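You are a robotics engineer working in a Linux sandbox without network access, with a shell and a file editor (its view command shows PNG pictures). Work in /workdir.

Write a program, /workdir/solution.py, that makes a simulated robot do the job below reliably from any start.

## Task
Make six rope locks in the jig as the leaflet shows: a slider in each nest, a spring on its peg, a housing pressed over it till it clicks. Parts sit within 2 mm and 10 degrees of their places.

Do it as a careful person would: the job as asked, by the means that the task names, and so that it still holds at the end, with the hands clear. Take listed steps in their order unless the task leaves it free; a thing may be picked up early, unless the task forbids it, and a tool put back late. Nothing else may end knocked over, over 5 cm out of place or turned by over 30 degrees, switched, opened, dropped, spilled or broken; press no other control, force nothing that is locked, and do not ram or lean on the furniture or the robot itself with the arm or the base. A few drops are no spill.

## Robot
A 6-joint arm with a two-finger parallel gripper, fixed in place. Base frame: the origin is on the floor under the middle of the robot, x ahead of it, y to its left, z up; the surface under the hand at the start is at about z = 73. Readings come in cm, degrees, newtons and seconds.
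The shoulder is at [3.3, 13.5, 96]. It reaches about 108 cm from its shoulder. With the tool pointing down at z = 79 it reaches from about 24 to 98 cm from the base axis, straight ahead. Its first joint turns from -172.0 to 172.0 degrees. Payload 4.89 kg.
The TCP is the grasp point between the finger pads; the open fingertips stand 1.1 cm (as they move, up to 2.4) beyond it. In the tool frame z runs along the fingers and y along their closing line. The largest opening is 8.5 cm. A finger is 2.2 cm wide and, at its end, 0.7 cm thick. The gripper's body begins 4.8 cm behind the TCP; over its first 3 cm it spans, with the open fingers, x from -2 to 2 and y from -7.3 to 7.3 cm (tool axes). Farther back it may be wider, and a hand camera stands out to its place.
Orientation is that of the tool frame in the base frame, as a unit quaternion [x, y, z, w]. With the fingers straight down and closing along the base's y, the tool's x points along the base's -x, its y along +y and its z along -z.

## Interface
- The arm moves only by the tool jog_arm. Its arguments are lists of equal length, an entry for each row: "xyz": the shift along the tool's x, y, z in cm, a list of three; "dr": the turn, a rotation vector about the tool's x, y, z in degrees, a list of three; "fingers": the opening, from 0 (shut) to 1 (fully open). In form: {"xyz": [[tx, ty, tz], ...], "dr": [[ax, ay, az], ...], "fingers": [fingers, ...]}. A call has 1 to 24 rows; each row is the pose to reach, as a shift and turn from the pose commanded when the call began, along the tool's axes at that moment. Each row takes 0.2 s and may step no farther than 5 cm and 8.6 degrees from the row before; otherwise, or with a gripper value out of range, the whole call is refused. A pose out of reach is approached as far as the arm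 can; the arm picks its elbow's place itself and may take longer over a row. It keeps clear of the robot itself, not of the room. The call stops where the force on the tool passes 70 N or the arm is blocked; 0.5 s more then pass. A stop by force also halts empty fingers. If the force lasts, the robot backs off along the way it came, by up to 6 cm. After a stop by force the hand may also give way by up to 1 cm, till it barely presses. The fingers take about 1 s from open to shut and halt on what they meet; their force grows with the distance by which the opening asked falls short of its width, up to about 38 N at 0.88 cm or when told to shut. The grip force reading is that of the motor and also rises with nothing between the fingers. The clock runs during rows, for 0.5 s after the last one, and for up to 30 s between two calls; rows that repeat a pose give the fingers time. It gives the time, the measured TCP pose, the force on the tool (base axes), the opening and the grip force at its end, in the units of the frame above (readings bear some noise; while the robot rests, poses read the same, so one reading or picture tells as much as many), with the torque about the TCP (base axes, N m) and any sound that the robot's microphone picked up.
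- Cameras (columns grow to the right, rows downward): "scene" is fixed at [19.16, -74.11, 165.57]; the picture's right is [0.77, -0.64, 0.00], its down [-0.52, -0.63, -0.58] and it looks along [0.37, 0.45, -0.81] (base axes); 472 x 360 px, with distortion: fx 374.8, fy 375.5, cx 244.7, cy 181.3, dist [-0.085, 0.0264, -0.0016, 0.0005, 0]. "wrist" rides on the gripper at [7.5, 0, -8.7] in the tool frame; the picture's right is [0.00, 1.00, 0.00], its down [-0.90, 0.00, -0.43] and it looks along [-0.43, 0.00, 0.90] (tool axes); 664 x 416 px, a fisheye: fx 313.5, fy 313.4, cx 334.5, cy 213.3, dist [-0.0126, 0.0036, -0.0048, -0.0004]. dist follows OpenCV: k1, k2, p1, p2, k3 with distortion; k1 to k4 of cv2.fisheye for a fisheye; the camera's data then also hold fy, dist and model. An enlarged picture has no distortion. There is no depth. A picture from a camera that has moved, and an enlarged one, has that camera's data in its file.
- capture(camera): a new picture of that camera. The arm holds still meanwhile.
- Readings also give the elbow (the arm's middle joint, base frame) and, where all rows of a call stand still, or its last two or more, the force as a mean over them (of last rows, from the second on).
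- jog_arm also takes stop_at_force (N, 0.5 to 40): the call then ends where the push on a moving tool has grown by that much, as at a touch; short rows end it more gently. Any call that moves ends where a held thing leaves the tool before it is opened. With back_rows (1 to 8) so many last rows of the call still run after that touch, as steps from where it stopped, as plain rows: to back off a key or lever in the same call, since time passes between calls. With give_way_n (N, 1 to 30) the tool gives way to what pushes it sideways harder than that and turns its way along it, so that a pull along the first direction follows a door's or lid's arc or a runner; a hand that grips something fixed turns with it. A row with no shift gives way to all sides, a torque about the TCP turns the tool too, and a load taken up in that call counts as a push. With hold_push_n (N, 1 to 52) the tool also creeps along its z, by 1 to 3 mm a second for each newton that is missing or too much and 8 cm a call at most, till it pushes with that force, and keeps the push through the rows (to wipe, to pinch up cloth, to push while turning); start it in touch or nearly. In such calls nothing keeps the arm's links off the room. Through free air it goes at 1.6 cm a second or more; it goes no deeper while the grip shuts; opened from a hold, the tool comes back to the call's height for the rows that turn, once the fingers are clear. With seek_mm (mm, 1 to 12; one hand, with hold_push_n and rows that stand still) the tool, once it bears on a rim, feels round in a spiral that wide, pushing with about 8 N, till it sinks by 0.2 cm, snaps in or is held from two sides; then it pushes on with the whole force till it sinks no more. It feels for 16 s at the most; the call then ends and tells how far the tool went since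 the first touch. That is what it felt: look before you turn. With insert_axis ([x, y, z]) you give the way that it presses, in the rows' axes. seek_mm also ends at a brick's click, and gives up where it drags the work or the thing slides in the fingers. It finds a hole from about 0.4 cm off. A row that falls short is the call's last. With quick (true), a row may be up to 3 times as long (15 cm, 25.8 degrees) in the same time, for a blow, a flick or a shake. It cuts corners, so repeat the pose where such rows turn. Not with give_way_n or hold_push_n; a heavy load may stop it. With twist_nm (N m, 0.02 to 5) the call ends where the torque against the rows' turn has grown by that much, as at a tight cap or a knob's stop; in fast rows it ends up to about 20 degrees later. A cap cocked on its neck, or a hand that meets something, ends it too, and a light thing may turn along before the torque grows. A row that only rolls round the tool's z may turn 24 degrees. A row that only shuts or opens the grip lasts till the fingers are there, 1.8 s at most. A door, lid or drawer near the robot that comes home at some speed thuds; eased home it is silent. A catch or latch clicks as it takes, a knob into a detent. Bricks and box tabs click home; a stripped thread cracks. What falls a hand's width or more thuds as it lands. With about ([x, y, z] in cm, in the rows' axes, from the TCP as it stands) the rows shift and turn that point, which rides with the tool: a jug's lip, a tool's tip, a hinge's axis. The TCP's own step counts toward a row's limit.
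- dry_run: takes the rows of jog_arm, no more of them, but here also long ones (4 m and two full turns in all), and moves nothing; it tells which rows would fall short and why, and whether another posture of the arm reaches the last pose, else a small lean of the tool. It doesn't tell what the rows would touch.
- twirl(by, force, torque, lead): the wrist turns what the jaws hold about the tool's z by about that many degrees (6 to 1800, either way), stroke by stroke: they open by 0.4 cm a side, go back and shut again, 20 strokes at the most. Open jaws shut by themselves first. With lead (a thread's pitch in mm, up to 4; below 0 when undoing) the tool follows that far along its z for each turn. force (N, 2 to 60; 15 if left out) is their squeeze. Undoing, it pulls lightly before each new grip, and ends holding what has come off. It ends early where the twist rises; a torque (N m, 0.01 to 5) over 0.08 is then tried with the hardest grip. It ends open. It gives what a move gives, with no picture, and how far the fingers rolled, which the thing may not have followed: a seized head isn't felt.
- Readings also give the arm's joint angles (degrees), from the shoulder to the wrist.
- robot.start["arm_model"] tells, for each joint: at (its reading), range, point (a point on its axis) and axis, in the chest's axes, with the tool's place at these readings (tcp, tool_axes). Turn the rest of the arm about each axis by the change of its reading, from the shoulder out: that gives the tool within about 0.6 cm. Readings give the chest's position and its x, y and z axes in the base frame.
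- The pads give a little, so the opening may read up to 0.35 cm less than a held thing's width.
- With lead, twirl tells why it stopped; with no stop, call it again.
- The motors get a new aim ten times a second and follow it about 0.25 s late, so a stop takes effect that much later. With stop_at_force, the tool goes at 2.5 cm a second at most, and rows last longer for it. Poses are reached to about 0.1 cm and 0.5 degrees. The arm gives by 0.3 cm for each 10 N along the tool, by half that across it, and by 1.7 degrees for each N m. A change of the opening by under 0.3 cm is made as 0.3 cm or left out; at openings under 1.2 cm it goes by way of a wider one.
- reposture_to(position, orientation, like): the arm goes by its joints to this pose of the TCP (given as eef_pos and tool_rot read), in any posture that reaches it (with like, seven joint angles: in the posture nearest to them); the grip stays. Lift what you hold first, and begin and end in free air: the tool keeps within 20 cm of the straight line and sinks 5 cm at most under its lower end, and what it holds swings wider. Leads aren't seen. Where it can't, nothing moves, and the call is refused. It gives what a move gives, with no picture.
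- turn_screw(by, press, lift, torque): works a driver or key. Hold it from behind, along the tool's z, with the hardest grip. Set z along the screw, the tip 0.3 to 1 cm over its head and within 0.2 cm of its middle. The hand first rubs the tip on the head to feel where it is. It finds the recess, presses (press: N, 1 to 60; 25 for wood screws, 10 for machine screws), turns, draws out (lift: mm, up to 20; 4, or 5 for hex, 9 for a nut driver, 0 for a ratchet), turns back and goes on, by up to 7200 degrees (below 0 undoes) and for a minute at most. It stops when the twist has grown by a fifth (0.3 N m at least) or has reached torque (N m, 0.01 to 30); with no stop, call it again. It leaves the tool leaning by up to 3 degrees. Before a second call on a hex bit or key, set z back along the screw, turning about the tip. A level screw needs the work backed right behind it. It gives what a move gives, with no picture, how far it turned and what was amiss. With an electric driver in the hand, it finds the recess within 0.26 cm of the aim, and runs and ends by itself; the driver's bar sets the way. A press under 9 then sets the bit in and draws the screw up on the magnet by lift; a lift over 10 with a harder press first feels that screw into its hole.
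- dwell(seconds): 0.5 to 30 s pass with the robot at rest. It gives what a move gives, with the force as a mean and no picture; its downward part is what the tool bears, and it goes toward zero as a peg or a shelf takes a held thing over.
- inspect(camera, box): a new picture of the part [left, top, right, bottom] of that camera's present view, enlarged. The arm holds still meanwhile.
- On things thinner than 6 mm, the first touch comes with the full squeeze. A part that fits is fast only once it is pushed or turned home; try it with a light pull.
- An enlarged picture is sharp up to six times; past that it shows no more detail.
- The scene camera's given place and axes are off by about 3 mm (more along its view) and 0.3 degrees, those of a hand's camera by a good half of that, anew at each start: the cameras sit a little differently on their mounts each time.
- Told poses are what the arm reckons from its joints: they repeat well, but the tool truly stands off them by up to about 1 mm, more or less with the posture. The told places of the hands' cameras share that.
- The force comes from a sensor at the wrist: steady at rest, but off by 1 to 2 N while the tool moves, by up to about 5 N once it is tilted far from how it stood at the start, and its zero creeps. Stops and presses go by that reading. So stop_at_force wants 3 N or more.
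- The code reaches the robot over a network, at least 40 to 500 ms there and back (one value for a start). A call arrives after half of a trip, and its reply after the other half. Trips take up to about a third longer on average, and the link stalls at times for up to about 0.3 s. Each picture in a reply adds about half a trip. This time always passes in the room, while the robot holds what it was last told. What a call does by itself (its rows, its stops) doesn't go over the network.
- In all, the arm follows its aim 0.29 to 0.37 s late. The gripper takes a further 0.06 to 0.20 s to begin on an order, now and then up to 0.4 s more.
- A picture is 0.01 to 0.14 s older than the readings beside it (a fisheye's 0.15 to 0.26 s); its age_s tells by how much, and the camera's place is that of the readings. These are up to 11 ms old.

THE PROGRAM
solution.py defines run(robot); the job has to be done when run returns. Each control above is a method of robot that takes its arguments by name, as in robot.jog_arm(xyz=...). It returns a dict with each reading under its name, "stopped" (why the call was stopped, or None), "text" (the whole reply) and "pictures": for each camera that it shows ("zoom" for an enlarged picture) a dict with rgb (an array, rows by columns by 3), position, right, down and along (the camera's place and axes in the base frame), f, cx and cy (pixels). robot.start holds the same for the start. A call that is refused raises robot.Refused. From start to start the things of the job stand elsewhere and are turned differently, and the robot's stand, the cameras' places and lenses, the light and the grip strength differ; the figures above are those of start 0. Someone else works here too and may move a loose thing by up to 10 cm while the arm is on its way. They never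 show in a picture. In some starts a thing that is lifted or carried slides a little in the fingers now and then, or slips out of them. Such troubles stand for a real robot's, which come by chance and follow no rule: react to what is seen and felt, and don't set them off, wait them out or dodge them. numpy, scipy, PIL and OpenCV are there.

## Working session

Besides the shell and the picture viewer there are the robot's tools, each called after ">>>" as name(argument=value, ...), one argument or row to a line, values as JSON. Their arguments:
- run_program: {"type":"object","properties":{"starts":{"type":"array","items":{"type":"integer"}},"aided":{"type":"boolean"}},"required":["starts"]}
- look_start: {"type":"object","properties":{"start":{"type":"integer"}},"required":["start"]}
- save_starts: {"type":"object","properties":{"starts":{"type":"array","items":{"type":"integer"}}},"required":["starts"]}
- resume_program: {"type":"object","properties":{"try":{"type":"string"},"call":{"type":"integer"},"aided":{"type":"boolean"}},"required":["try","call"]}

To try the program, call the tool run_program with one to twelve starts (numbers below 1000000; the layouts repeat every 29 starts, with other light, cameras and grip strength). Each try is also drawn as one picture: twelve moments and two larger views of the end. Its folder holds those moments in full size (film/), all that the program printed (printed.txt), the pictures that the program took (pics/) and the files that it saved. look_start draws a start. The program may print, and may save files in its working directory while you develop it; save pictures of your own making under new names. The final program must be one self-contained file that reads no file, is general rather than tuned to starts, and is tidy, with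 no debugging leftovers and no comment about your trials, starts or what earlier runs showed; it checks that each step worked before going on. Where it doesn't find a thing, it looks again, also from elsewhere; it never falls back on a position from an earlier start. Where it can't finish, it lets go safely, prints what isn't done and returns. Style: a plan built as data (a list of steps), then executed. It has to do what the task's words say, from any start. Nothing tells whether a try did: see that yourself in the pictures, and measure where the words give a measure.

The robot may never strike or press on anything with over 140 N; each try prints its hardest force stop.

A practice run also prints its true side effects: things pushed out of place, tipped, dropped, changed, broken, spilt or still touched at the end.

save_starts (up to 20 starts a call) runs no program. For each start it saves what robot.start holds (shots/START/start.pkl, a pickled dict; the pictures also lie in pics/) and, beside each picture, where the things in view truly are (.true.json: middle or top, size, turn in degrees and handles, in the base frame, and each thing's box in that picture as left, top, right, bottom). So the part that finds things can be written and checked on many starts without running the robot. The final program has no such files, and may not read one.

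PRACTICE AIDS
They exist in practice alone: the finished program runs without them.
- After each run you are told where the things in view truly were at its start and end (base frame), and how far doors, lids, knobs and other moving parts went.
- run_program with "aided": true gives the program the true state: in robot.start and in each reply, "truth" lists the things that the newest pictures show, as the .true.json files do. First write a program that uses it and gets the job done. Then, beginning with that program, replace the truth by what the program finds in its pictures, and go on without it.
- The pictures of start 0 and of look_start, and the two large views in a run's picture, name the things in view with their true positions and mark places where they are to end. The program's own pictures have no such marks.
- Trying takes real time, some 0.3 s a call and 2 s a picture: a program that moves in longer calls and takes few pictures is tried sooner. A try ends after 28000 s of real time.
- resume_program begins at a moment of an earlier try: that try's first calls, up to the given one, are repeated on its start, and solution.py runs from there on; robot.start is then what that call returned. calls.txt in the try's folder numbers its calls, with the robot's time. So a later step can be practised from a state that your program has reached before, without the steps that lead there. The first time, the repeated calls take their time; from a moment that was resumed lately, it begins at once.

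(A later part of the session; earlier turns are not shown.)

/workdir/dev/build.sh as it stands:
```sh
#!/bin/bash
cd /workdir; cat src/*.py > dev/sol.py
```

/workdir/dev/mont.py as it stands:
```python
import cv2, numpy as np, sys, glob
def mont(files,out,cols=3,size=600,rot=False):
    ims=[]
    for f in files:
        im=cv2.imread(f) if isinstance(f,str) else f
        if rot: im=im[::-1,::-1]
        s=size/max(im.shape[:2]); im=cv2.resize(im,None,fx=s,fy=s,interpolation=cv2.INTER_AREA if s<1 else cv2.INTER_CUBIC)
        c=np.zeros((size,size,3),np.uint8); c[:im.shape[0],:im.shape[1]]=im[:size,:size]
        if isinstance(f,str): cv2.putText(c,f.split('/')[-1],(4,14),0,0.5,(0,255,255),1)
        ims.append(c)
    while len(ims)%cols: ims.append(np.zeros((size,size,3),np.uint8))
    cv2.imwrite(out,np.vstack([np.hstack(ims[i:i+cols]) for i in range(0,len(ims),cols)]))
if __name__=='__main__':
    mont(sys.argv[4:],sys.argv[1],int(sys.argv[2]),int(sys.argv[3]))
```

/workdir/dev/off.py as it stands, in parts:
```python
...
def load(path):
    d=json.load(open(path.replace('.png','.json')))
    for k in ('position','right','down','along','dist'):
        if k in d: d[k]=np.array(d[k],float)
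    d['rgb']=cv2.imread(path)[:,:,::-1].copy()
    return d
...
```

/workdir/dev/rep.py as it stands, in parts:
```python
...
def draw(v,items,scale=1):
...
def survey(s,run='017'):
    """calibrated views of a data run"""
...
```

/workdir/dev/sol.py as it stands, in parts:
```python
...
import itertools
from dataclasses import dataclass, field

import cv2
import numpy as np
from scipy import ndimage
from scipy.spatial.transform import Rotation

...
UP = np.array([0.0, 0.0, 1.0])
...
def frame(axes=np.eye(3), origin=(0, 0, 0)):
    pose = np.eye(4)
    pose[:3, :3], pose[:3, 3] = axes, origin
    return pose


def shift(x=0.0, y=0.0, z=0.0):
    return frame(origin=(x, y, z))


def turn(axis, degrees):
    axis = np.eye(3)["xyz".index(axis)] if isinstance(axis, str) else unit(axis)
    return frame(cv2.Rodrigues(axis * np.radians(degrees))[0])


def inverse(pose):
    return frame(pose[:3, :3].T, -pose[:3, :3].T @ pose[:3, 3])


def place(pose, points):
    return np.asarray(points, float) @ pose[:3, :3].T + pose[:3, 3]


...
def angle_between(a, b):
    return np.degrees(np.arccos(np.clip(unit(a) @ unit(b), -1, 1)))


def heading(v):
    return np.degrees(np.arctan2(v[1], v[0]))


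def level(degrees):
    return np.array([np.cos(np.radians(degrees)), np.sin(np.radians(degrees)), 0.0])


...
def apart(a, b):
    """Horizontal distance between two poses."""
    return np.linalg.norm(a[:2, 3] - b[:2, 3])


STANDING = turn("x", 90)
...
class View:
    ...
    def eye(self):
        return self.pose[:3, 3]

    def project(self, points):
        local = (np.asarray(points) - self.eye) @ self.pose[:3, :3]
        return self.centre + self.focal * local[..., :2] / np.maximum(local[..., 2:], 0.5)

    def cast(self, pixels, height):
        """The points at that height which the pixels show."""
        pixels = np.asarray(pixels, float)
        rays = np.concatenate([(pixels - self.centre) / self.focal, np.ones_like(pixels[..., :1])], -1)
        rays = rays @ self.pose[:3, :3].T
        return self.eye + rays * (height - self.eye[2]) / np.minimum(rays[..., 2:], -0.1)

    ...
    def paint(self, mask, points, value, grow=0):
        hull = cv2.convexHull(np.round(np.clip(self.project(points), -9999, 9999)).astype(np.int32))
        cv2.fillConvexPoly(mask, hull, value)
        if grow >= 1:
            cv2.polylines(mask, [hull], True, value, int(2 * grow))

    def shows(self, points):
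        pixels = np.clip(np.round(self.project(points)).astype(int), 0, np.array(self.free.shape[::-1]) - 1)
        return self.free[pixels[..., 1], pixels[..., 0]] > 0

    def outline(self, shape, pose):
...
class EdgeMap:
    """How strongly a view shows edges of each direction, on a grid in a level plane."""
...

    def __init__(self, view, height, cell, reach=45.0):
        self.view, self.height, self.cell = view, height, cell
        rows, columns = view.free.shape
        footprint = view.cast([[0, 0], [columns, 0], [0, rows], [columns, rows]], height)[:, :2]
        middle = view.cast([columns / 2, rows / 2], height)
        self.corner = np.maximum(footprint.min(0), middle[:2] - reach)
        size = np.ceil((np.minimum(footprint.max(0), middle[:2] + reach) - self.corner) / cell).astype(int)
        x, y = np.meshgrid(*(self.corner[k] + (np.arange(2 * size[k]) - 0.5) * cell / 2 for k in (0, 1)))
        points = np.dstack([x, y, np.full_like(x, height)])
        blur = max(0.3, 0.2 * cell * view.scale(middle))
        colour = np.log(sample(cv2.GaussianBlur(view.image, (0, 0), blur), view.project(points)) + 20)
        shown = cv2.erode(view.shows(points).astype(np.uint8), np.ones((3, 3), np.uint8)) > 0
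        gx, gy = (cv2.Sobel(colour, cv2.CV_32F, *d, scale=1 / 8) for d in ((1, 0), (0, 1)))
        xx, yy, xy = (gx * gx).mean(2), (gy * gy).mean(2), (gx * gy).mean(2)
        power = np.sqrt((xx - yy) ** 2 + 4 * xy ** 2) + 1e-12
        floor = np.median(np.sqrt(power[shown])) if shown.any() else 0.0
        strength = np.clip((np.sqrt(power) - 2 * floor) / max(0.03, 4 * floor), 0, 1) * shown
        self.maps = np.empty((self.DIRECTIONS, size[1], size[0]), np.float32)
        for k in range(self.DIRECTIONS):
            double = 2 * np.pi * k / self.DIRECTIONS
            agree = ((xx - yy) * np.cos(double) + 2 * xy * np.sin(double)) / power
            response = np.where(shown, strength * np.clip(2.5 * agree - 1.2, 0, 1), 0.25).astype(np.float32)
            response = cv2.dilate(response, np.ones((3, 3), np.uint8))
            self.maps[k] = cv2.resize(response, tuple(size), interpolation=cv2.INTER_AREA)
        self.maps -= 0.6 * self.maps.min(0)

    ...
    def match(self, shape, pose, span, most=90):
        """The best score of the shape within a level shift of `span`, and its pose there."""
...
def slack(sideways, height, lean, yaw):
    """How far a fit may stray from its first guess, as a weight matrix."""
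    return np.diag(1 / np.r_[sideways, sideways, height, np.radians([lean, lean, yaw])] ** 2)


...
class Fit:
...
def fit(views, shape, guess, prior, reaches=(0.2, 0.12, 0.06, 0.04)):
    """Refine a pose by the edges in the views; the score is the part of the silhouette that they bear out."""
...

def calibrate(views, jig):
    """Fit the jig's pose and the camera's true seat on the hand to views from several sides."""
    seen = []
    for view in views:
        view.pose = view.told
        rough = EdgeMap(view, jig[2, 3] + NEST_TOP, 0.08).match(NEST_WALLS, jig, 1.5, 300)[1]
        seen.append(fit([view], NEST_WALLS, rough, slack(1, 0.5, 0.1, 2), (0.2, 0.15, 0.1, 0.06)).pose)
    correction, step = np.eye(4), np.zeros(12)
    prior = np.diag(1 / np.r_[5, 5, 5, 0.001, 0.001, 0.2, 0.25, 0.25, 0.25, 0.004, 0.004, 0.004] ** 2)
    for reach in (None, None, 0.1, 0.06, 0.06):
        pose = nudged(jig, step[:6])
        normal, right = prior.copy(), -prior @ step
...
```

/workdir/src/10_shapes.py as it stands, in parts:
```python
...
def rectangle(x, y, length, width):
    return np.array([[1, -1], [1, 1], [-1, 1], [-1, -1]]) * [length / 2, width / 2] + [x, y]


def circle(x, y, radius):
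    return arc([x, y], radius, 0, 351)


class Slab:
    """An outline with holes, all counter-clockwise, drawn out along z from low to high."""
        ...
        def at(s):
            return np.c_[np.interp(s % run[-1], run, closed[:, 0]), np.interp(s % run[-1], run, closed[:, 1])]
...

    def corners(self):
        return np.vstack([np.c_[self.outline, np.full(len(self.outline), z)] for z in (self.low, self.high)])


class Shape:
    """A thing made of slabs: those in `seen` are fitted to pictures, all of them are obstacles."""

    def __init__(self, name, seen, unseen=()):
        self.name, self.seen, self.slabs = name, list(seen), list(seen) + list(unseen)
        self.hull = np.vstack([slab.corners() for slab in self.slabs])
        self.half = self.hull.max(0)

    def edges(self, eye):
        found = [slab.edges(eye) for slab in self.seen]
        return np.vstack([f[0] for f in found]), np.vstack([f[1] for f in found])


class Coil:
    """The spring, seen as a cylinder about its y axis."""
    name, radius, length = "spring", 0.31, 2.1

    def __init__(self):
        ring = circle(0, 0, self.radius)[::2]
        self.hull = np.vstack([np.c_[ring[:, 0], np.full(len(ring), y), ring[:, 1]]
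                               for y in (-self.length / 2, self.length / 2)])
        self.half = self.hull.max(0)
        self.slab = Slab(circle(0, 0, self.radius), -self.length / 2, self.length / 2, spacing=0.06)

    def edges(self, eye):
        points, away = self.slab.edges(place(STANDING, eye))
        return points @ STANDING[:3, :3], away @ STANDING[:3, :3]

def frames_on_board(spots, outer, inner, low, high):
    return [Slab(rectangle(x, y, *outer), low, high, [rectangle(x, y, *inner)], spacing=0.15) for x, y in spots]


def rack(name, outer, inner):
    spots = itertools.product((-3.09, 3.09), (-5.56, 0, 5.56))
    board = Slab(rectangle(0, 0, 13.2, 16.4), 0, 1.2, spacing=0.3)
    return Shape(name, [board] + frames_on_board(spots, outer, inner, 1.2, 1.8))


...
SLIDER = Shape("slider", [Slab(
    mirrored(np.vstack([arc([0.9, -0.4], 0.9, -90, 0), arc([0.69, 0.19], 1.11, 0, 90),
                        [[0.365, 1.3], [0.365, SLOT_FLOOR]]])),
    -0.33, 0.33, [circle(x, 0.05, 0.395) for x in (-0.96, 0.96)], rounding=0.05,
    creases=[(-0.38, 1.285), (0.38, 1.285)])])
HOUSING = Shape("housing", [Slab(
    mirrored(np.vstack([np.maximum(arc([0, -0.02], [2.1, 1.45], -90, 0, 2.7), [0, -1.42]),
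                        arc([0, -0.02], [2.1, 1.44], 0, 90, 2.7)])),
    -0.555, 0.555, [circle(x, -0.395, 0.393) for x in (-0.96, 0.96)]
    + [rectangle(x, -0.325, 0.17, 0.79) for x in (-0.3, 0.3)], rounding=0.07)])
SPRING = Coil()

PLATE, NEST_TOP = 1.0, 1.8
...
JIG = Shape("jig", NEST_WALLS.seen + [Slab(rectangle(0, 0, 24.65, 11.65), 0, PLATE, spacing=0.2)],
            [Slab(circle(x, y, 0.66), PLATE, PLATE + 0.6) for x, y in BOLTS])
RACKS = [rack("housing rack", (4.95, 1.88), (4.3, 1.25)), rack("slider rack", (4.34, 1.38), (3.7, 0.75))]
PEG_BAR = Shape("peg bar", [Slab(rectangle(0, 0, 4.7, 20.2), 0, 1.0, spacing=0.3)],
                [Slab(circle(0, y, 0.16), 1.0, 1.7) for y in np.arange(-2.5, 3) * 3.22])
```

View /tmp/m.png

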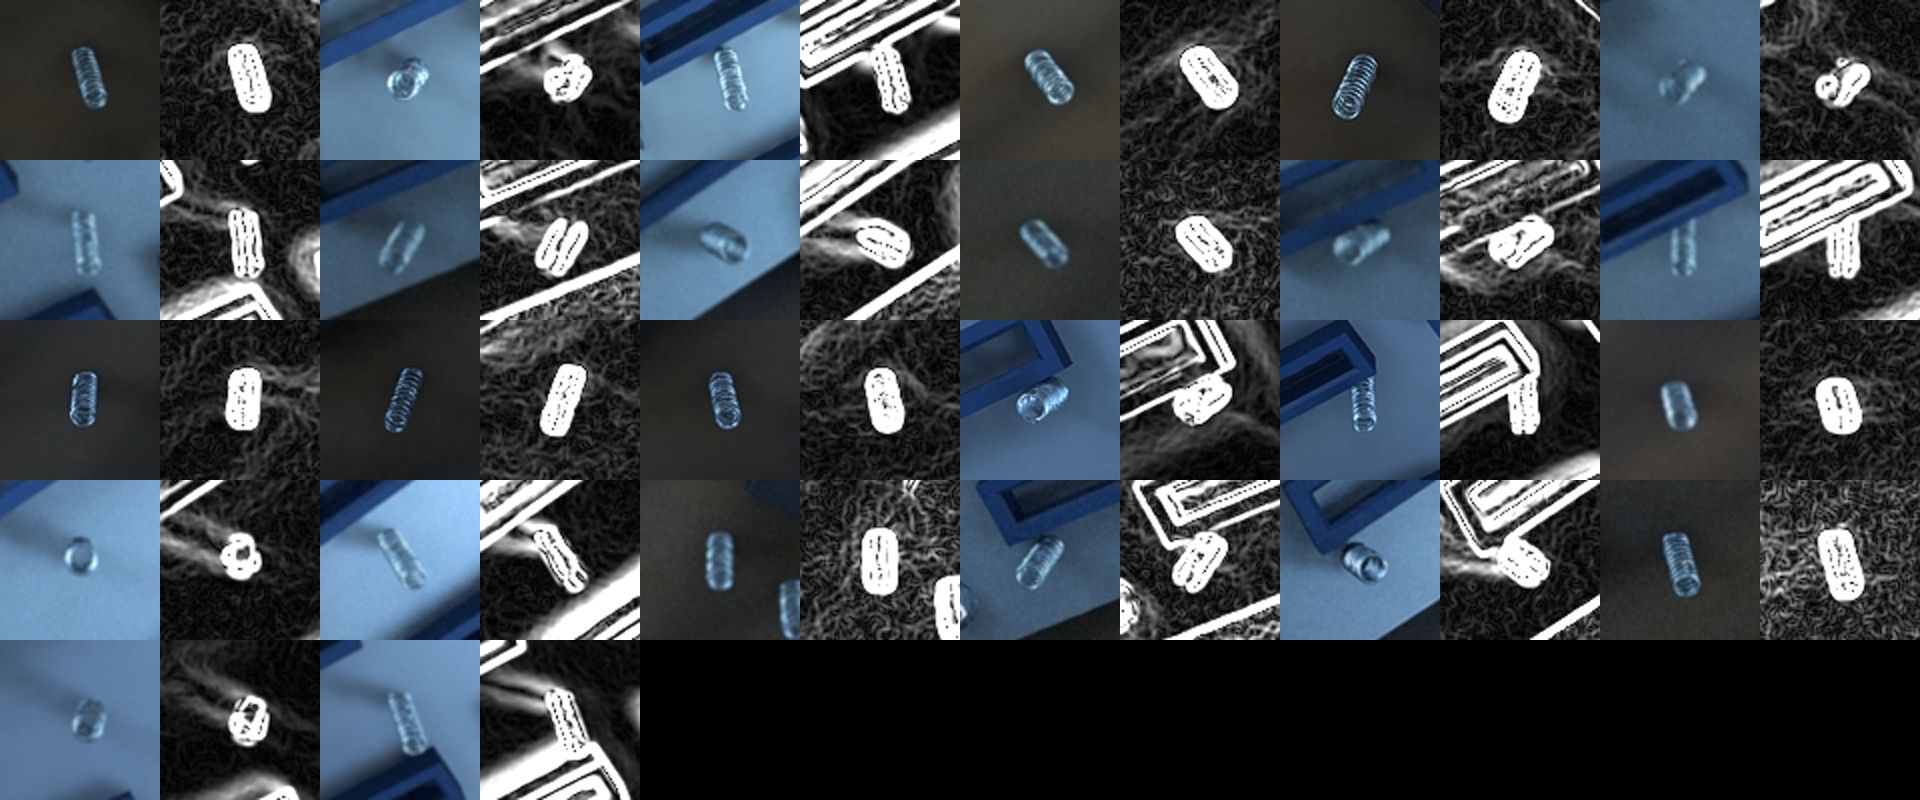

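```bash
cd /workdir; cat > /tmp/t8.py <<'EOF'
import sys; sys.path.insert(0,'/workdir/dev')
from rep import *
from mont import mont
np.set_printoptions(precision=2,suppress=True,linewidth=200)
L=Shape('leaflet',[Slab(rectangle(0,14.85,42,29.7),-0.3,0,spacing=0.4)])
ims=[]
for s in (0,2,3,7):
    log,jig,V=survey(s)
    t=[t for k,t in log['truth'].items() if 'leaflet' in k[0]]
    v=V[0]; em=EdgeMap(v,73.5,0.25,60)
    best=max(((em.match(L,jig@shift(0,16,0)@turn('z',y)@turn('x',l),8,200),l) for y in range(-10,11,1) for l in (55,58,61,64,67,70)),key=lambda m:m[0][0])
    f=fit(V[:1]+V[6:11],L,best[0][1],slack(1,0.05,5,2),(0.6,0.4,0.2,0.1))
    r=inverse(jig)@f.pose
    print(s,best[0][0],best[1],f.score,r[:3,3],'lean',angle_between(r[:3,1],[0,1,0]),heading(r[:3,0]),[(place(inverse(jig),x['centre']),x['yaw']-heading(jig[:3,0])) for x in t])
    ims.append(draw(v,[(L,f.pose)]))
mont(ims,'/tmp/m.png',4,480)
for s in range(10):
    log,jig,V=survey(s)
    print(s,[(k[0].split()[0]+k[0].split()[1][0],place(inverse(jig),t['centre'])[:2].round(0).tolist(),round(t['yaw']-heading(jig[:3,0]))) if 'rack' in k[0] else (k[0],place(inverse(jig),t['centre']).round(0).tolist(),t['size']) for k,t in log['truth'].items() if 'rope lock' not in k[0]])
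EOF
python3 /tmp/t8.py
```

```text
0 0.45968288 64 0.7735585989081522 [ 0.32 16.29  0.12] lean 63.40290094799635 -0.47045158673381066 [(array([ 0.53, 25.68, 13.26]), np.float64(-1.1292325667686782))]
2 0.518383 64 0.8055353793190705 [ 2.06 13.55  0.04] lean 63.84894414959592 4.565616738162742 [(array([ 1.2 , 22.93, 13.31]), np.float64(5.043577538526719))]
3 0.5897235 61 0.5852038092598532 [-0.02 17.28  0.32] lean 62.453842420728236 0.15866631061453668 [(array([ 0.  , 26.88, 13.27]), np.float64(-0.13267611501734677))]
7 0.50474644 67 0.510768627375314 [ 2.43 17.65  0.1 ] lean 62.78202078100319 2.2706163274308127 [(array([ 2.  , 27.13, 13.31]), np.float64(1.889494922403948))]
0 [('housingr', [-23.0, 3.0], 1), ('sliderr', [22.0, -0.0], 0), ('springr', [35.0, -0.0], 0)]
1 []
2 [('sliderr', [22.0, -1.0], 5), ('housingr', [-23.0, 0.0], 0), ('cord cone', [-31.0, 32.0, 8.0], [9.5, 9.5, 16.5]), ('cord cone', [-43.0, 33.0, 8.0], [9.5, 9.5, 16.5]), ('springr', [35.0, 0.0], 0)]
3 [('housingr', [-23.0, 0.0], 0), ('sliderr', [24.0, -1.0], -3), ('cord cone', [-31.0, 32.0, 8.0], [9.5, 9.5, 16.5]), ('cord cone', [-42.0, 33.0, 8.0], [9.5, 9.5, 16.5]), ('springr', [35.0, -0.0], 0)]
4 []
5 [('housingr', [-22.0, 0.0], 0), ('sliderr', [23.0, 0.0], 0), ('cord cone', [-31.0, 32.0, 8.0], [9.5, 9.5, 16.5]), ('springr', [35.0, 0.0], 0)]
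6 [('housingr', [-23.0, 0.0], 0), ('sliderr', [24.0, -1.0], 2)]
7 [('housingr', [-22.0, 0.0], 0), ('sliderr', [23.0, 0.0], 0), ('cord cone', [-31.0, 32.0, 8.0], [9.5, 9.5, 16.5]), ('cord cone', [-42.0, 33.0, 8.0], [9.5, 9.5, 16.5]), ('cord cone', [-54.0, 31.0, 8.0], [9.5, 9.5, 16.5]), ('springr', [35.0, -1.0], 1), ('webbing roll', [31.0, 31.0, 1.0], [12.0, 12.0, 2.5])]
8 [('sliderr', [22.0, 0.0], 0), ('housingr', [-22.0, -1.0], -2), ('cord cone', [-31.0, 31.0, 8.0], [9.5, 9.5, 16.5]), ('springr', [35.0, 0.0], 0)]
9 [('sliderr', [23.0, -0.0], 0), ('housingr', [-22.0, -0.0], 0), ('cord cone', [-31.0, 31.0, 8.0], [9.5, 9.5, 16.5]), ('cord cone', [-42.0, 33.0, 8.0], [9.5, 9.5, 16.5]), ('cord cone', [-54.0, 31.0, 8.0], [9.5, 9.5, 16.5]), ('springr', [35.0, -0.0], 0), ('webbing roll', [31.0, 31.0, 1.0], [12.0, 12.0, 2.5]), ('webbing roll', [56.0, 22.0, 1.0], [12.0, 12.0, 2.5])]
```

View /tmp/m.png

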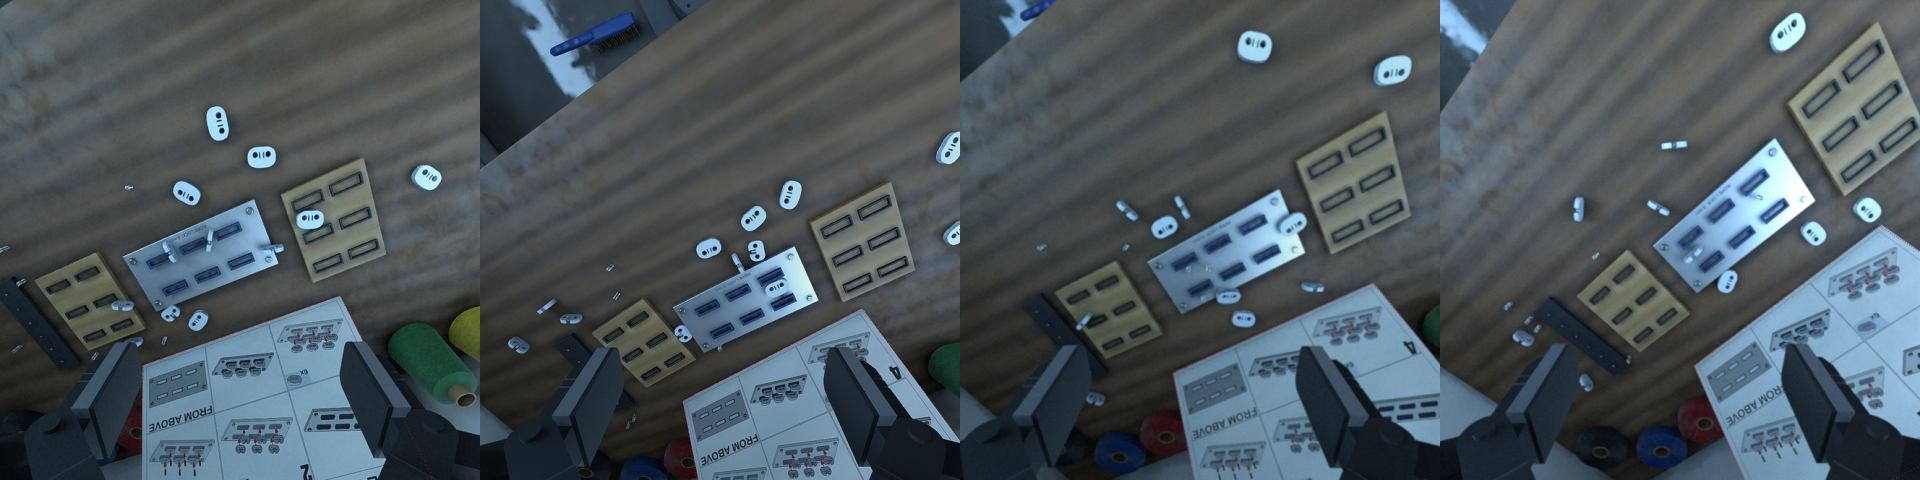

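```bash
cd /workdir; python3 - <<'EOF'
s=open('src/10_shapes.py').read()
old=s[s.index('    def corners(self):'):s.index('def frames_on_board')]
new='''    def corners(self):
        return np.vstack([np.c_[self.outline, np.full(len(self.outline), z)] for z in (self.low, self.high)])

    def cloud(self):
        """Points all over the faces and the outer wall."""
        face = np.argwhere(self.solid[::5, ::5])[:, ::-1] * 5 * self.CELL + self.corner
        wall = self.rim[~self.in_hole]
        layers = np.linspace(self.low, self.high, int((self.high - self.low) / 0.1) + 2)
        return np.vstack([np.c_[face, np.full(len(face), z)] for z in (self.low, self.high)]
                         + [np.c_[wall, np.full(len(wall), z)] for z in layers])


class Shape:
    """A thing made of slabs: those in `seen` are fitted to pictures, all of them are obstacles."""

    def __init__(self, name, seen, unseen=(), axes=np.eye(4)):
        self.name, self.seen, self.slabs, self.axes = name, list(seen), list(seen) + list(unseen), axes
        self.hull = place(axes, np.vstack([slab.corners() for slab in self.slabs]))
        self.cloud = place(axes, np.vstack([slab.cloud() for slab in self.slabs]))
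        self.half = self.hull.max(0)

    def edges(self, eye):
        found = [slab.edges(eye @ self.axes[:3, :3]) for slab in self.seen]
        return (place(self.axes, np.vstack([f[k] for f in found])) for k in (0, 1))

    def bottom(self, pose):
        return place(pose, self.hull)[:, 2].min()


'''
s=s.replace(old,new)
s=s.replace("SPRING = Coil()",'SPRING = Shape("spring", [Slab(circle(0, 0, 0.3), -1.05, 1.05)], axes=turn("x", -90))')
s=s.replace('''rack("housing rack", (4.95, 1.88), (4.3, 1.25)), rack("slider rack", (4.34, 1.38), (3.7, 0.75))]''','''rack("housing rack", (5.0, 1.9), (4.35, 1.27)), rack("slider rack", (4.4, 1.4), (3.75, 0.76))]''')
s=s.replace("itertools.product((-3.09, 3.09), (-5.56, 0, 5.56))","itertools.product((-3.1, 3.1), (-5.6, 0, 5.6))")
s=s.replace("rectangle(0, 0, 4.7, 20.2), 0, 1.0","rectangle(0, 0, 4.8, 20.4), 0, 1.0").replace("1.0, 1.7) for y in np.arange(-2.5, 3) * 3.22])","1.0, 1.9) for y in np.arange(-2.5, 3) * 3.26])")
s+='''LEAFLET = Shape("leaflet", [Slab(rectangle(0, 14.85, 42, 29.7), -0.3, 0, spacing=0.4)], axes=turn("x", 63.3))
LETTERING = np.c_[rectangle(0, -5.0, 7.4, 0.9), np.full(4, PLATE)]
'''
open('src/10_shapes.py','w').write(s)

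s=open('src/20_vision.py').read()
s=s.replace("def __init__(self, view, height, cell, reach=45.0):\n        self.view, self.height, self.cell = view, height, cell","def __init__(self, view, height, cell, mask=None, reach=55.0):\n        self.view, self.height, self.cell = view, height, cell")
s=s.replace("cv2.erode(view.shows(points).astype(np.uint8)","cv2.erode(view.shows(points, mask).astype(np.uint8)")
s=s.replace('''    def shows(self, points):
        pixels = np.clip(np.round(self.project(points)).astype(int), 0, np.array(self.free.shape[::-1]) - 1)
        return self.free[pixels[..., 1], pixels[..., 0]] > 0
''','''    def shows(self, points, mask=None):
        pixels = np.clip(np.round(self.project(points)).astype(int), 0, np.array(self.free.shape[::-1]) - 1)
        return (self.free if mask is None else mask)[pixels[..., 1], pixels[..., 0]] > 0

    @cached_property
    def busy(self):
        """From 0 where the picture is plain to 1 at edges and fine texture."""
        shade = np.log(self.image.mean(2) + 20)
        slope = np.hypot(cv2.Sobel(shade, cv2.CV_32F, 1, 0), cv2.Sobel(shade, cv2.CV_32F, 0, 1)) / 8
        floor = 2 * np.median(slope)
        return np.clip((slope - floor) / max(0.02, 1.5 * floor), 0, 1)
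''')
s=s.replace('''def calibrate(views, jig):''','''def find_coil(view, pose, span, mask):
    """The spring shows as a busy patch on a plain ground; its best place within `span` at the pose's height."""
    scale = view.scale(pose[:3, 3])
    outline = cv2.convexHull(view.project(place(pose, SPRING.hull)).astype(np.float32))[:, 0]
    rim, reach = int(0.1 * scale) + 8, int(span * scale) + 1
    corner = np.floor(outline.min(0)).astype(int) - rim
    size = np.ceil(outline.max(0)).astype(int) + rim - corner
    if not view.shows(pose[:3, 3] + [[0, 0, 0], pose[:3, 1], -pose[:3, 1]]).any():
        return Fit(pose, 0.0, 0.0)
    outside = np.ones(size[::-1], np.uint8)
    cv2.fillConvexPoly(outside, np.round((outline - corner) * 16).astype(np.int32), 0, shift=4)
    distance = cv2.distanceTransform(outside, cv2.DIST_L2, 3)
    move = np.float32([[1, 0, reach - corner[0]], [0, 1, reach - corner[1]]])
    valid, busy = (cv2.warpAffine(image, move, tuple(size + 2 * reach)) for image in
                   (mask.astype(np.float32), cv2.dilate(view.busy, np.ones((3, 3))) * mask))
    means = []
    for kernel, doubt, guess in ((distance <= 2, 0.25, 0.3), ((distance > 3) & (distance < rim - 1), 0.1, 0.5)):
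        kernel = kernel.astype(np.float32) / kernel.sum()
        seen, total = (cv2.matchTemplate(image, kernel, cv2.TM_CCORR) for image in (valid, busy))
        means.append((total + doubt * guess * (1 - seen)) / (seen + doubt * (1 - seen)))
    scores = cv2.GaussianBlur(means[0] - means[1], (0, 0), 1.0)
    row, column = np.unravel_index(scores.argmax(), scores.shape)
    centre = view.cast(view.project(pose[:3, 3]) + [column - reach, row - reach], pose[2, 3])
    found = frame(pose[:3, :3], centre)
    return Fit(found, scores[row, column], view.shows(place(found, SPRING.cloud[::7])).mean())


def calibrate(views, jig):''')
s=s.replace("    seen = []\n    for view in views:","    jig, seen = shift(*jig[:3, 3]) @ turn(\"z\", heading(jig[:3, 0])), []\n    for view in views:")
open('src/20_vision.py','w').write(s)
s=open('src/00_head.py').read()
s=s.replace("from dataclasses import dataclass, field\n","from dataclasses import dataclass\nfrom functools import cached_property, lru_cache\n").replace("from scipy import ndimage\n","")
open('src/00_head.py','w').write(s)
EOF
cat > src/40_bench.py <<'EOF'


# ---------------------------------------------------------------- what is on the table

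FLAT, UPSIDE_DOWN = np.eye(4), turn("x", -90)
LEVELS = (0.0, PLATE, 1.2, NEST_TOP)


def turned(attitude, period, step):
    return [turn("z", yaw) @ attitude for yaw in range(0, period, step)]


RESTING = turned(STANDING, 180, 10) + turned(FLAT, 360, 10) + turned(UPSIDE_DOWN, 180, 10)
LEANING = [pose for lean in (25, 50) for way in range(0, 360, 45)
           for pose in turned(turn(level(way), lean), 360, 15)]
COIL_RESTING = [STANDING] + turned(FLAT, 180, 12)


@dataclass(eq=False)
class Part:
    shape: Shape
    pose: np.ndarray
    score: float = 1.0
    nest: int = None
    setbacks: int = 0

    @property
    def centre(self):
        return self.pose[:3, 3]

    @property
    def upright(self):
        return angle_between(self.pose[:3, 1], UP) < 6


class Bench:
    """The jig, the other fixtures and the parts, with a map of their heights over the table."""
    CELL, CORNER, SIZE = 0.1, np.array([-80.0, -60.0]), np.array([1600, 1100])
    BACK, BACK_HEIGHT = 25.5, 17.0

    def __init__(self, jig):
        self.jig, self.table, self.to_jig = jig, jig[2, 3], inverse(jig)
        self.fixtures, self.parts = [], []
        self.ground = np.zeros(self.SIZE[::-1], np.float32)
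        self.ground[int((self.BACK - self.CORNER[1]) / self.CELL):] = self.BACK_HEIGHT
        self.add_fixture(JIG, jig)

    # ---- heights

    def _cells(self, points):
        local = place(self.to_jig, points)
        cells = np.clip(((local[..., :2] - self.CORNER) / self.CELL).astype(int), 1, self.SIZE - 2)
        return cells[..., 1], cells[..., 0], local[..., 2]

    def _stamp(self, heights, shape, pose):
        rows, columns, z = self._cells(place(pose, shape.cloud))
        for down, across in itertools.product((-1, 0, 1), repeat=2):
            np.maximum.at(heights, (rows + down, columns + across), z.astype(np.float32))

    def add_fixture(self, shape, pose):
        self.fixtures.append((shape, pose))
        self._stamp(self.ground, shape, pose)

    def heights(self, without=()):
        heights = self.ground.copy()
        for part in self.parts:
            if part not in without:
                self._stamp(heights, part.shape, part.pose)
        return heights

    def clearance(self, heights, points):
        """How far each point is above what lies under it."""
        rows, columns, z = self._cells(points)
        return z - heights[rows, columns]

    def loose(self, shape=None):
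        return [part for part in self.parts if part.nest is None and shape in (None, part.shape)]

    def seated(self, shape, nest):
        return next((part for part in self.parts if part.shape is shape and part.nest == nest), None)

    def settle(self, eye, shape, pose):
        """Slide a pose along the line of sight to the level on which the part can rest."""
        ray = (pose[:3, 3] - eye) / (eye[2] - pose[2, 3])
        options = [shift(*ray * (shape.bottom(pose) - self.table - height)) @ pose for height in LEVELS]
        core = shape.cloud[::9] * (1 - 0.25 / shape.half)

        def unlikely(option):
            underneath = self.clearance(self.ground, np.r_[option[:2, 3], shape.bottom(option)])
            return (self.clearance(self.ground, place(option, core)) < 0).mean() * 10 + (underneath > 0.1)
        return min(options, key=unlikely)

    # ---- fixtures

    def find_fixtures(self, views):
        maps = [EdgeMap(view, self.table + 1.2, 0.25) for view in views]
        searches = [(LEAFLET, (0, 16), 10, 12), (RACKS[0], (-22, 0), 12, 30), (RACKS[1], (22, 0), 12, 30),
                    (PEG_BAR, (35, 0), 12, 30)]
        for shape, spot, span, swing in searches:
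            usual = self.jig @ shift(*spot)
            near = [edges for edges in maps if edges.view.shows(place(usual, shape.hull)).mean() > 0.2]
            matches = [edges.match(shape, usual @ turn("z", yaw), span, 150)
                       for edges in near for yaw in np.linspace(-swing, swing, 21)]
            if matches:
                found = fit(views, shape, max(matches, key=lambda m: m[0])[1], slack(1, 0.001, 0.001, 3),
                            (0.5, 0.3, 0.15, 0.1))
                print(shape.name,round(max(m[0] for m in matches),2),round(found.score,2),place(self.to_jig,found.pose[:3,3]).round(1)) #DEV
                if found.score > 0.3:
                    self.add_fixture(shape, found.pose)

    def unexplained(self, view, parts):
        """A mask of the picture without the fixtures' edges, the parts and what stands at the back."""
        mask, grow = view.free.copy(), 2 + 0.08 * view.scale(view.cast(np.array(view.free.shape) / 2, self.table))
        for shape, pose in self.fixtures:
            for slab in shape.slabs:
                corners = place(pose @ shape.axes, slab.corners())
                if shape is LEAFLET or np.ptp(slab.outline, axis=0).max() < 6:
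                    view.paint(mask, corners, 0, grow)
                else:
                    for k in range(4):
                        view.paint(mask, corners[[k, (k + 1) % 4, k + 4, (k + 1) % 4 + 4]], 0, grow)
        view.paint(mask, place(self.jig, LETTERING), 0, grow)
        for part in parts:
            view.paint(mask, place(part.pose, part.shape.hull), 0, grow + 1)
        pixels = np.dstack(np.meshgrid(*(np.arange(n) for n in mask.shape[::-1])))
        mask[place(self.to_jig, view.cast(pixels, self.table + 2))[..., 1] > self.BACK - 1] = 0
        return mask

    # ---- parts

    def polish(self, view, shape, pose):
        """Fit a slider or housing freely, and as resting squarely on a level; the better of the two."""
        free = fit([view], shape, pose, slack(1, 0.5, 12, 10), (0.25, 0.2, 0.12, 0.08, 0.05))
        axis = max([s * free.pose[:3, k] for k in (1, 2) for s in (1, -1)], key=lambda v: v[2])
        if angle_between(axis, UP) > 15:
            return free
        square = frame(turn(np.cross(axis, UP), angle_between(axis, UP))[:3, :3] @ free.pose[:3, :3], free.pose[:3, 3])
        resting = fit([view], shape, self.settle(view.eye, shape, square), slack(1, 0.001, 0.001, 5), (0.15, 0.08, 0.05))
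        return resting if resting.score > free.score - 0.07 else free

    def _match_solid(self, edges, spot, attitudes):
        matches = []
        for shape, attitude in itertools.product((SLIDER, HOUSING), attitudes):
            pose = shift(*spot) @ attitude
            matches.append(edges.match(shape, pose, 1.5) + (shape,))
        matches.sort(key=lambda m: -m[0])
        fits = [(self.polish(edges.view, shape, pose), shape, score) for score, pose, shape in matches[:4] if score > 0.42]
        return max(fits, key=lambda f: f[0].score + 0.5 * f[2], default=None)

    def _match_coil(self, view, spot, span, mask):
        fits = [find_coil(view, self.settle(view.eye, SPRING, shift(*spot) @ attitude), span, mask)
                for attitude in COIL_RESTING]
        best = max(fits, key=lambda f: f.score + 0.08 * (f is fits[0]))
        return Fit(self.settle(view.eye, SPRING, best.pose), best.score, best.share)

    def _candidates(self, view, mask, size, least):
        """Busy spots of the picture, busiest first; the caller may blank more of the mask meanwhile."""
        radius = size * view.scale(view.cast(np.array(view.free.shape) / 2, self.table))
        tried = np.ones_like(mask)
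        for _ in range(25):
            small = cv2.resize(view.busy * mask, None, fx=0.25, fy=0.25, interpolation=cv2.INTER_AREA)
            density = cv2.resize(cv2.GaussianBlur(small, (0, 0), radius / 4), mask.shape[::-1]) * tried
            row, column = np.unravel_index(density.argmax(), density.shape)
            if density[row, column] < least:
                return
            cv2.circle(tried, (int(column), int(row)), int(1.8 * radius), 0, -1)
            yield view.cast([column, row], self.table + 1.3)

    def refit(self, part, view, span=0.8):
        """Find a known part again near its place; tells whether the picture bears it out."""
        mask = self.unexplained(view, [other for other in self.parts if other is not part])
        if part.shape is SPRING:
            found = self._match_coil(view, part.centre, span, mask)
            good = found.score > 0.45
        else:
            edges = EdgeMap(view, part.centre[2], 0.1, mask)
            found = self.polish(view, part.shape, edges.match(part.shape, part.pose, span)[1])
            good = found.score > 0.65
        if good:
            part.pose, part.score = found.pose, found.score
        return good

    def study(self, view, forget=False):
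        """Add the parts that the picture shows; with `forget`, drop the loose ones that are gone."""
        for part in self.loose():
            if forget and view.shows(place(part.pose, part.shape.hull)).all() and not self.refit(part, view):
                self.parts.remove(part)
        mask = self.unexplained(view, self.parts)
        edges = EdgeMap(view, self.table + 1.3, 0.1, mask)

        def accept(shape, found):
            if found.share > 0.9 and all(apart(found.pose, part.pose) > 0.7 for part in self.parts):
                self.parts.append(Part(shape, found.pose, found.score))
            view.paint(mask, place(found.pose, shape.hull), 0, 3 + 0.1 * view.scale(found.pose[:3, 3]))

        for spot in self._candidates(view, mask, 0.9, 0.13):
            best = self._match_solid(edges, spot, RESTING)
            if best and best[0].score < 0.8:
                best = max(best, self._match_solid(edges, spot, LEANING) or best, key=lambda f: f[0].score)
            if best and best[0].score > 0.68:
                accept(best[1], best[0])
            LOG.append(('solid',spot,best)) #DEV
        for spot in self._candidates(view, mask, 0.3, 0.3):
            found = self._match_coil(view, spot, 0.7, mask)
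            if found.score > 0.55:
                accept(SPRING, found)
            LOG.append(('coil',spot,found)) #DEV
LOG=[] #DEV
EOF
dev/build.sh
cat > dev/det.py <<'EOF'
import sys,time; sys.path.insert(0,'/workdir/dev')
from rep import *
import sol
from mont import mont
np.set_printoptions(precision=2,suppress=True,linewidth=200)
COL={'slider':(0,0,255),'housing':(0,255,0),'spring':(0,255,255)}
def truth_of(log,s):
    T=dict(log['truth'])
    import json
    for f in glob.glob(f'/workdir/shots/{s}/pics/*.true.json')+glob.glob(f'/workdir/shots/{s}/*.true.json'):
        d=json.load(open(f)); d=d if isinstance(d,list) else d.get('things',[])
        for t in d: T[(t['name'],tuple(t['centre']))]=t
    return [t for k,t in T.items() if k[0].startswith('rope lock') and 'leaflet' not in k[0]]
def one(s,run='017',show=False):
    log,jig,V=survey(s,run); t0=time.time()
    B=Bench(jig); B.find_fixtures(V[:1]+V[6:]); t1=time.time()
    ims=[]
    for v in V[6:]:
        sol.LOG.clear(); B.study(v)
        im=draw(v,[(p.shape,p.pose,COL[p.shape.name],f'{p.score:.2f}') for p in B.parts]+[(sh,po,(255,0,255)) for sh,po in B.fixtures])
        for kind,spot,r in sol.LOG:
            x,y=v.project(spot).astype(int); sc=r.score if kind=='coil' else (r[0].score if r else 0)
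            if sc<(0.55 if kind=='coil' else 0.68): cv2.putText(im,f'{kind[0]}{sc:.2f}',(int(x),int(y)),0,0.45,(255,255,255),1)
        ims.append(im)
    T=truth_of(log,s); out=[]
    for t in T:
        c=[p for p in B.parts if p.shape.name in t['name']]
        p=min(c,key=lambda p:np.linalg.norm(p.centre-t['centre'])) if c else None
        e=np.linalg.norm(p.centre-t['centre']) if p else 99
        tilt=angle_between(p.pose[:3,1],UP) if p else 0
        if e>0.3 or abs(min(tilt,180-tilt)-min(t['tilt'],180-t['tilt']))>6: out.append(f"   BAD {t['name'][10:]} {place(B.to_jig,t['centre']).round(1)} tilt {t['tilt']} e={e:.2f} "+(f"{(p.centre-t['centre']).round(1)} tilt {tilt:.0f} sc {p.score:.2f}" if e<3 else ''))
    for p in B.parts:
        if min(np.linalg.norm(p.centre-t['centre']) for t in T if p.shape.name in t['name'] or 1)>1: out.append(f'   extra {p.shape.name} {place(B.to_jig,p.centre).round(1)} {p.score:.2f}')
    print(s,[len(B.loose(x)) for x in (SLIDER,SPRING,HOUSING)],len(T),f'{t1-t0:.0f}s {time.time()-t1:.0f}s','min',[round(float(min([p.score for p in B.loose(x)],default=0)),2) for x in (SLIDER,SPRING,HOUSING)]); print('\n'.join(out))
    mont(ims[:10],f'/tmp/det{s}.png',5,400); pickle.dump(ims,open(f'/tmp/det{s}.pkl','wb'))
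    pickle.dump((jig,[(sh.name,po) for sh,po in B.fixtures],[(p.shape.name,p.pose) for p in B.parts]),open(f'/tmp/bench{s}.pkl','wb'))
if __name__=='__main__':
    for s in sys.argv[1:]: one(int(s))
EOF
ls shots/0 shots/0/pics; OMP_NUM_THREADS=1 python3 dev/det.py 0 3
```

```text
shots/0:
pics
start.pkl

shots/0/pics:
000_scene.json
000_scene.png
000_scene.true.json
000_wrist.json
000_wrist.png
000_wrist.true.json
leaflet 0.47 0.73 [ 0.3 16.4 -0. ]
housing rack 0.96 0.51 [-23.1   3.3  -0. ]
slider rack 0.92 0.53 [22.4 -0.  -0. ]
peg bar 0.8 0.62 [35. -0. -0.]Traceback (most recent call last):
  File "/workdir/dev/det.py", line 38, in <module>
    for s in sys.argv[1:]: one(int(s))
                           ~~~^^^^^^^^
  File "/workdir/dev/det.py", line 19, in one
    sol.LOG.clear(); B.study(v)
                     ~~~~~~~^^^
  File "/workdir/dev/sol.py", line 894, in study
    found = self._match_coil(view, spot, 0.7, mask)
  File "/workdir/dev/sol.py", line 841, in _match_coil
    fits = [find_coil(view, self.settle(view.eye, SPRING, shift(*spot) @ attitude), span, mask)
            ~~~~~~~~~^^^^^^^^^^^^^^^^^^^^^^^^^^^^^^^^^^^^^^^^^^^^^^^^^^^^^^^^^^^^^^^^^^^^^^^^^^
  File "/workdir/dev/sol.py", line 492, in find_coil
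    seen, total = (cv2.matchTemplate(image, kernel, cv2.TM_CCORR) for image in (valid, busy))
    ^^^^^^^^^^^
  File "/workdir/dev/sol.py", line 492, in <genexpr>
    seen, total = (cv2.matchTemplate(image, kernel, cv2.TM_CCORR) for image in (valid, busy))
                   ~~~~~~~~~~~~~~~~~^^^^^^^^^^^^^^^^^^^^^^^^^^^^^
cv2.error: OpenCV(4.12.0) /io/opencv/modules/imgproc/src/templmatch.cpp:1168: error: (-215:Assertion failed) (depth == CV_8U || depth == CV_32F) && type == _templ.type() && _img.dims() <= 2 in function 'matchTemplate'
```

```bash
cd /workdir; ls; ls src dev runs | head -100; wc -l src/*.py; cat dev/build.sh
```

```text
dev
pics
runs
shots
solution.py
src
start0
dev:
__pycache__
build.sh
cal0.pkl
cal017_0.pkl
cal017_1.pkl
cal017_2.pkl
cal017_3.pkl
cal017_4.pkl
cal017_5.pkl
cal017_6.pkl
cal017_7.pkl
cal017_8.pkl
cal017_9.pkl
cal19.pkl
cal3.pkl
det.py
ex.py
hooks.py
lib.py
mont.py
off.py
rep.py
sol.py

runs:
002_start0
003_start0
004_start12
004_start18
004_start19
004_start3
004_start7
005_start0
006_start0
007_start0
008_start0
008_start19
008_start3
009_start0
010_start0
011_start0
012_start0
013_start0
014_start0
015_start0
016_start0
017_start0
017_start1
017_start2
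017_start3
017_start4
017_start5
017_start6
017_start7
017_start8
017_start9

src:
00_head.py
10_shapes.py
20_vision.py
30_arm.py
40_bench.py
   96 src/00_head.py
  155 src/10_shapes.py
  280 src/20_vision.py
  159 src/30_arm.py
  208 src/40_bench.py
  898 total
#!/bin/bash
cd /workdir; cat src/*.py > dev/sol.py
```

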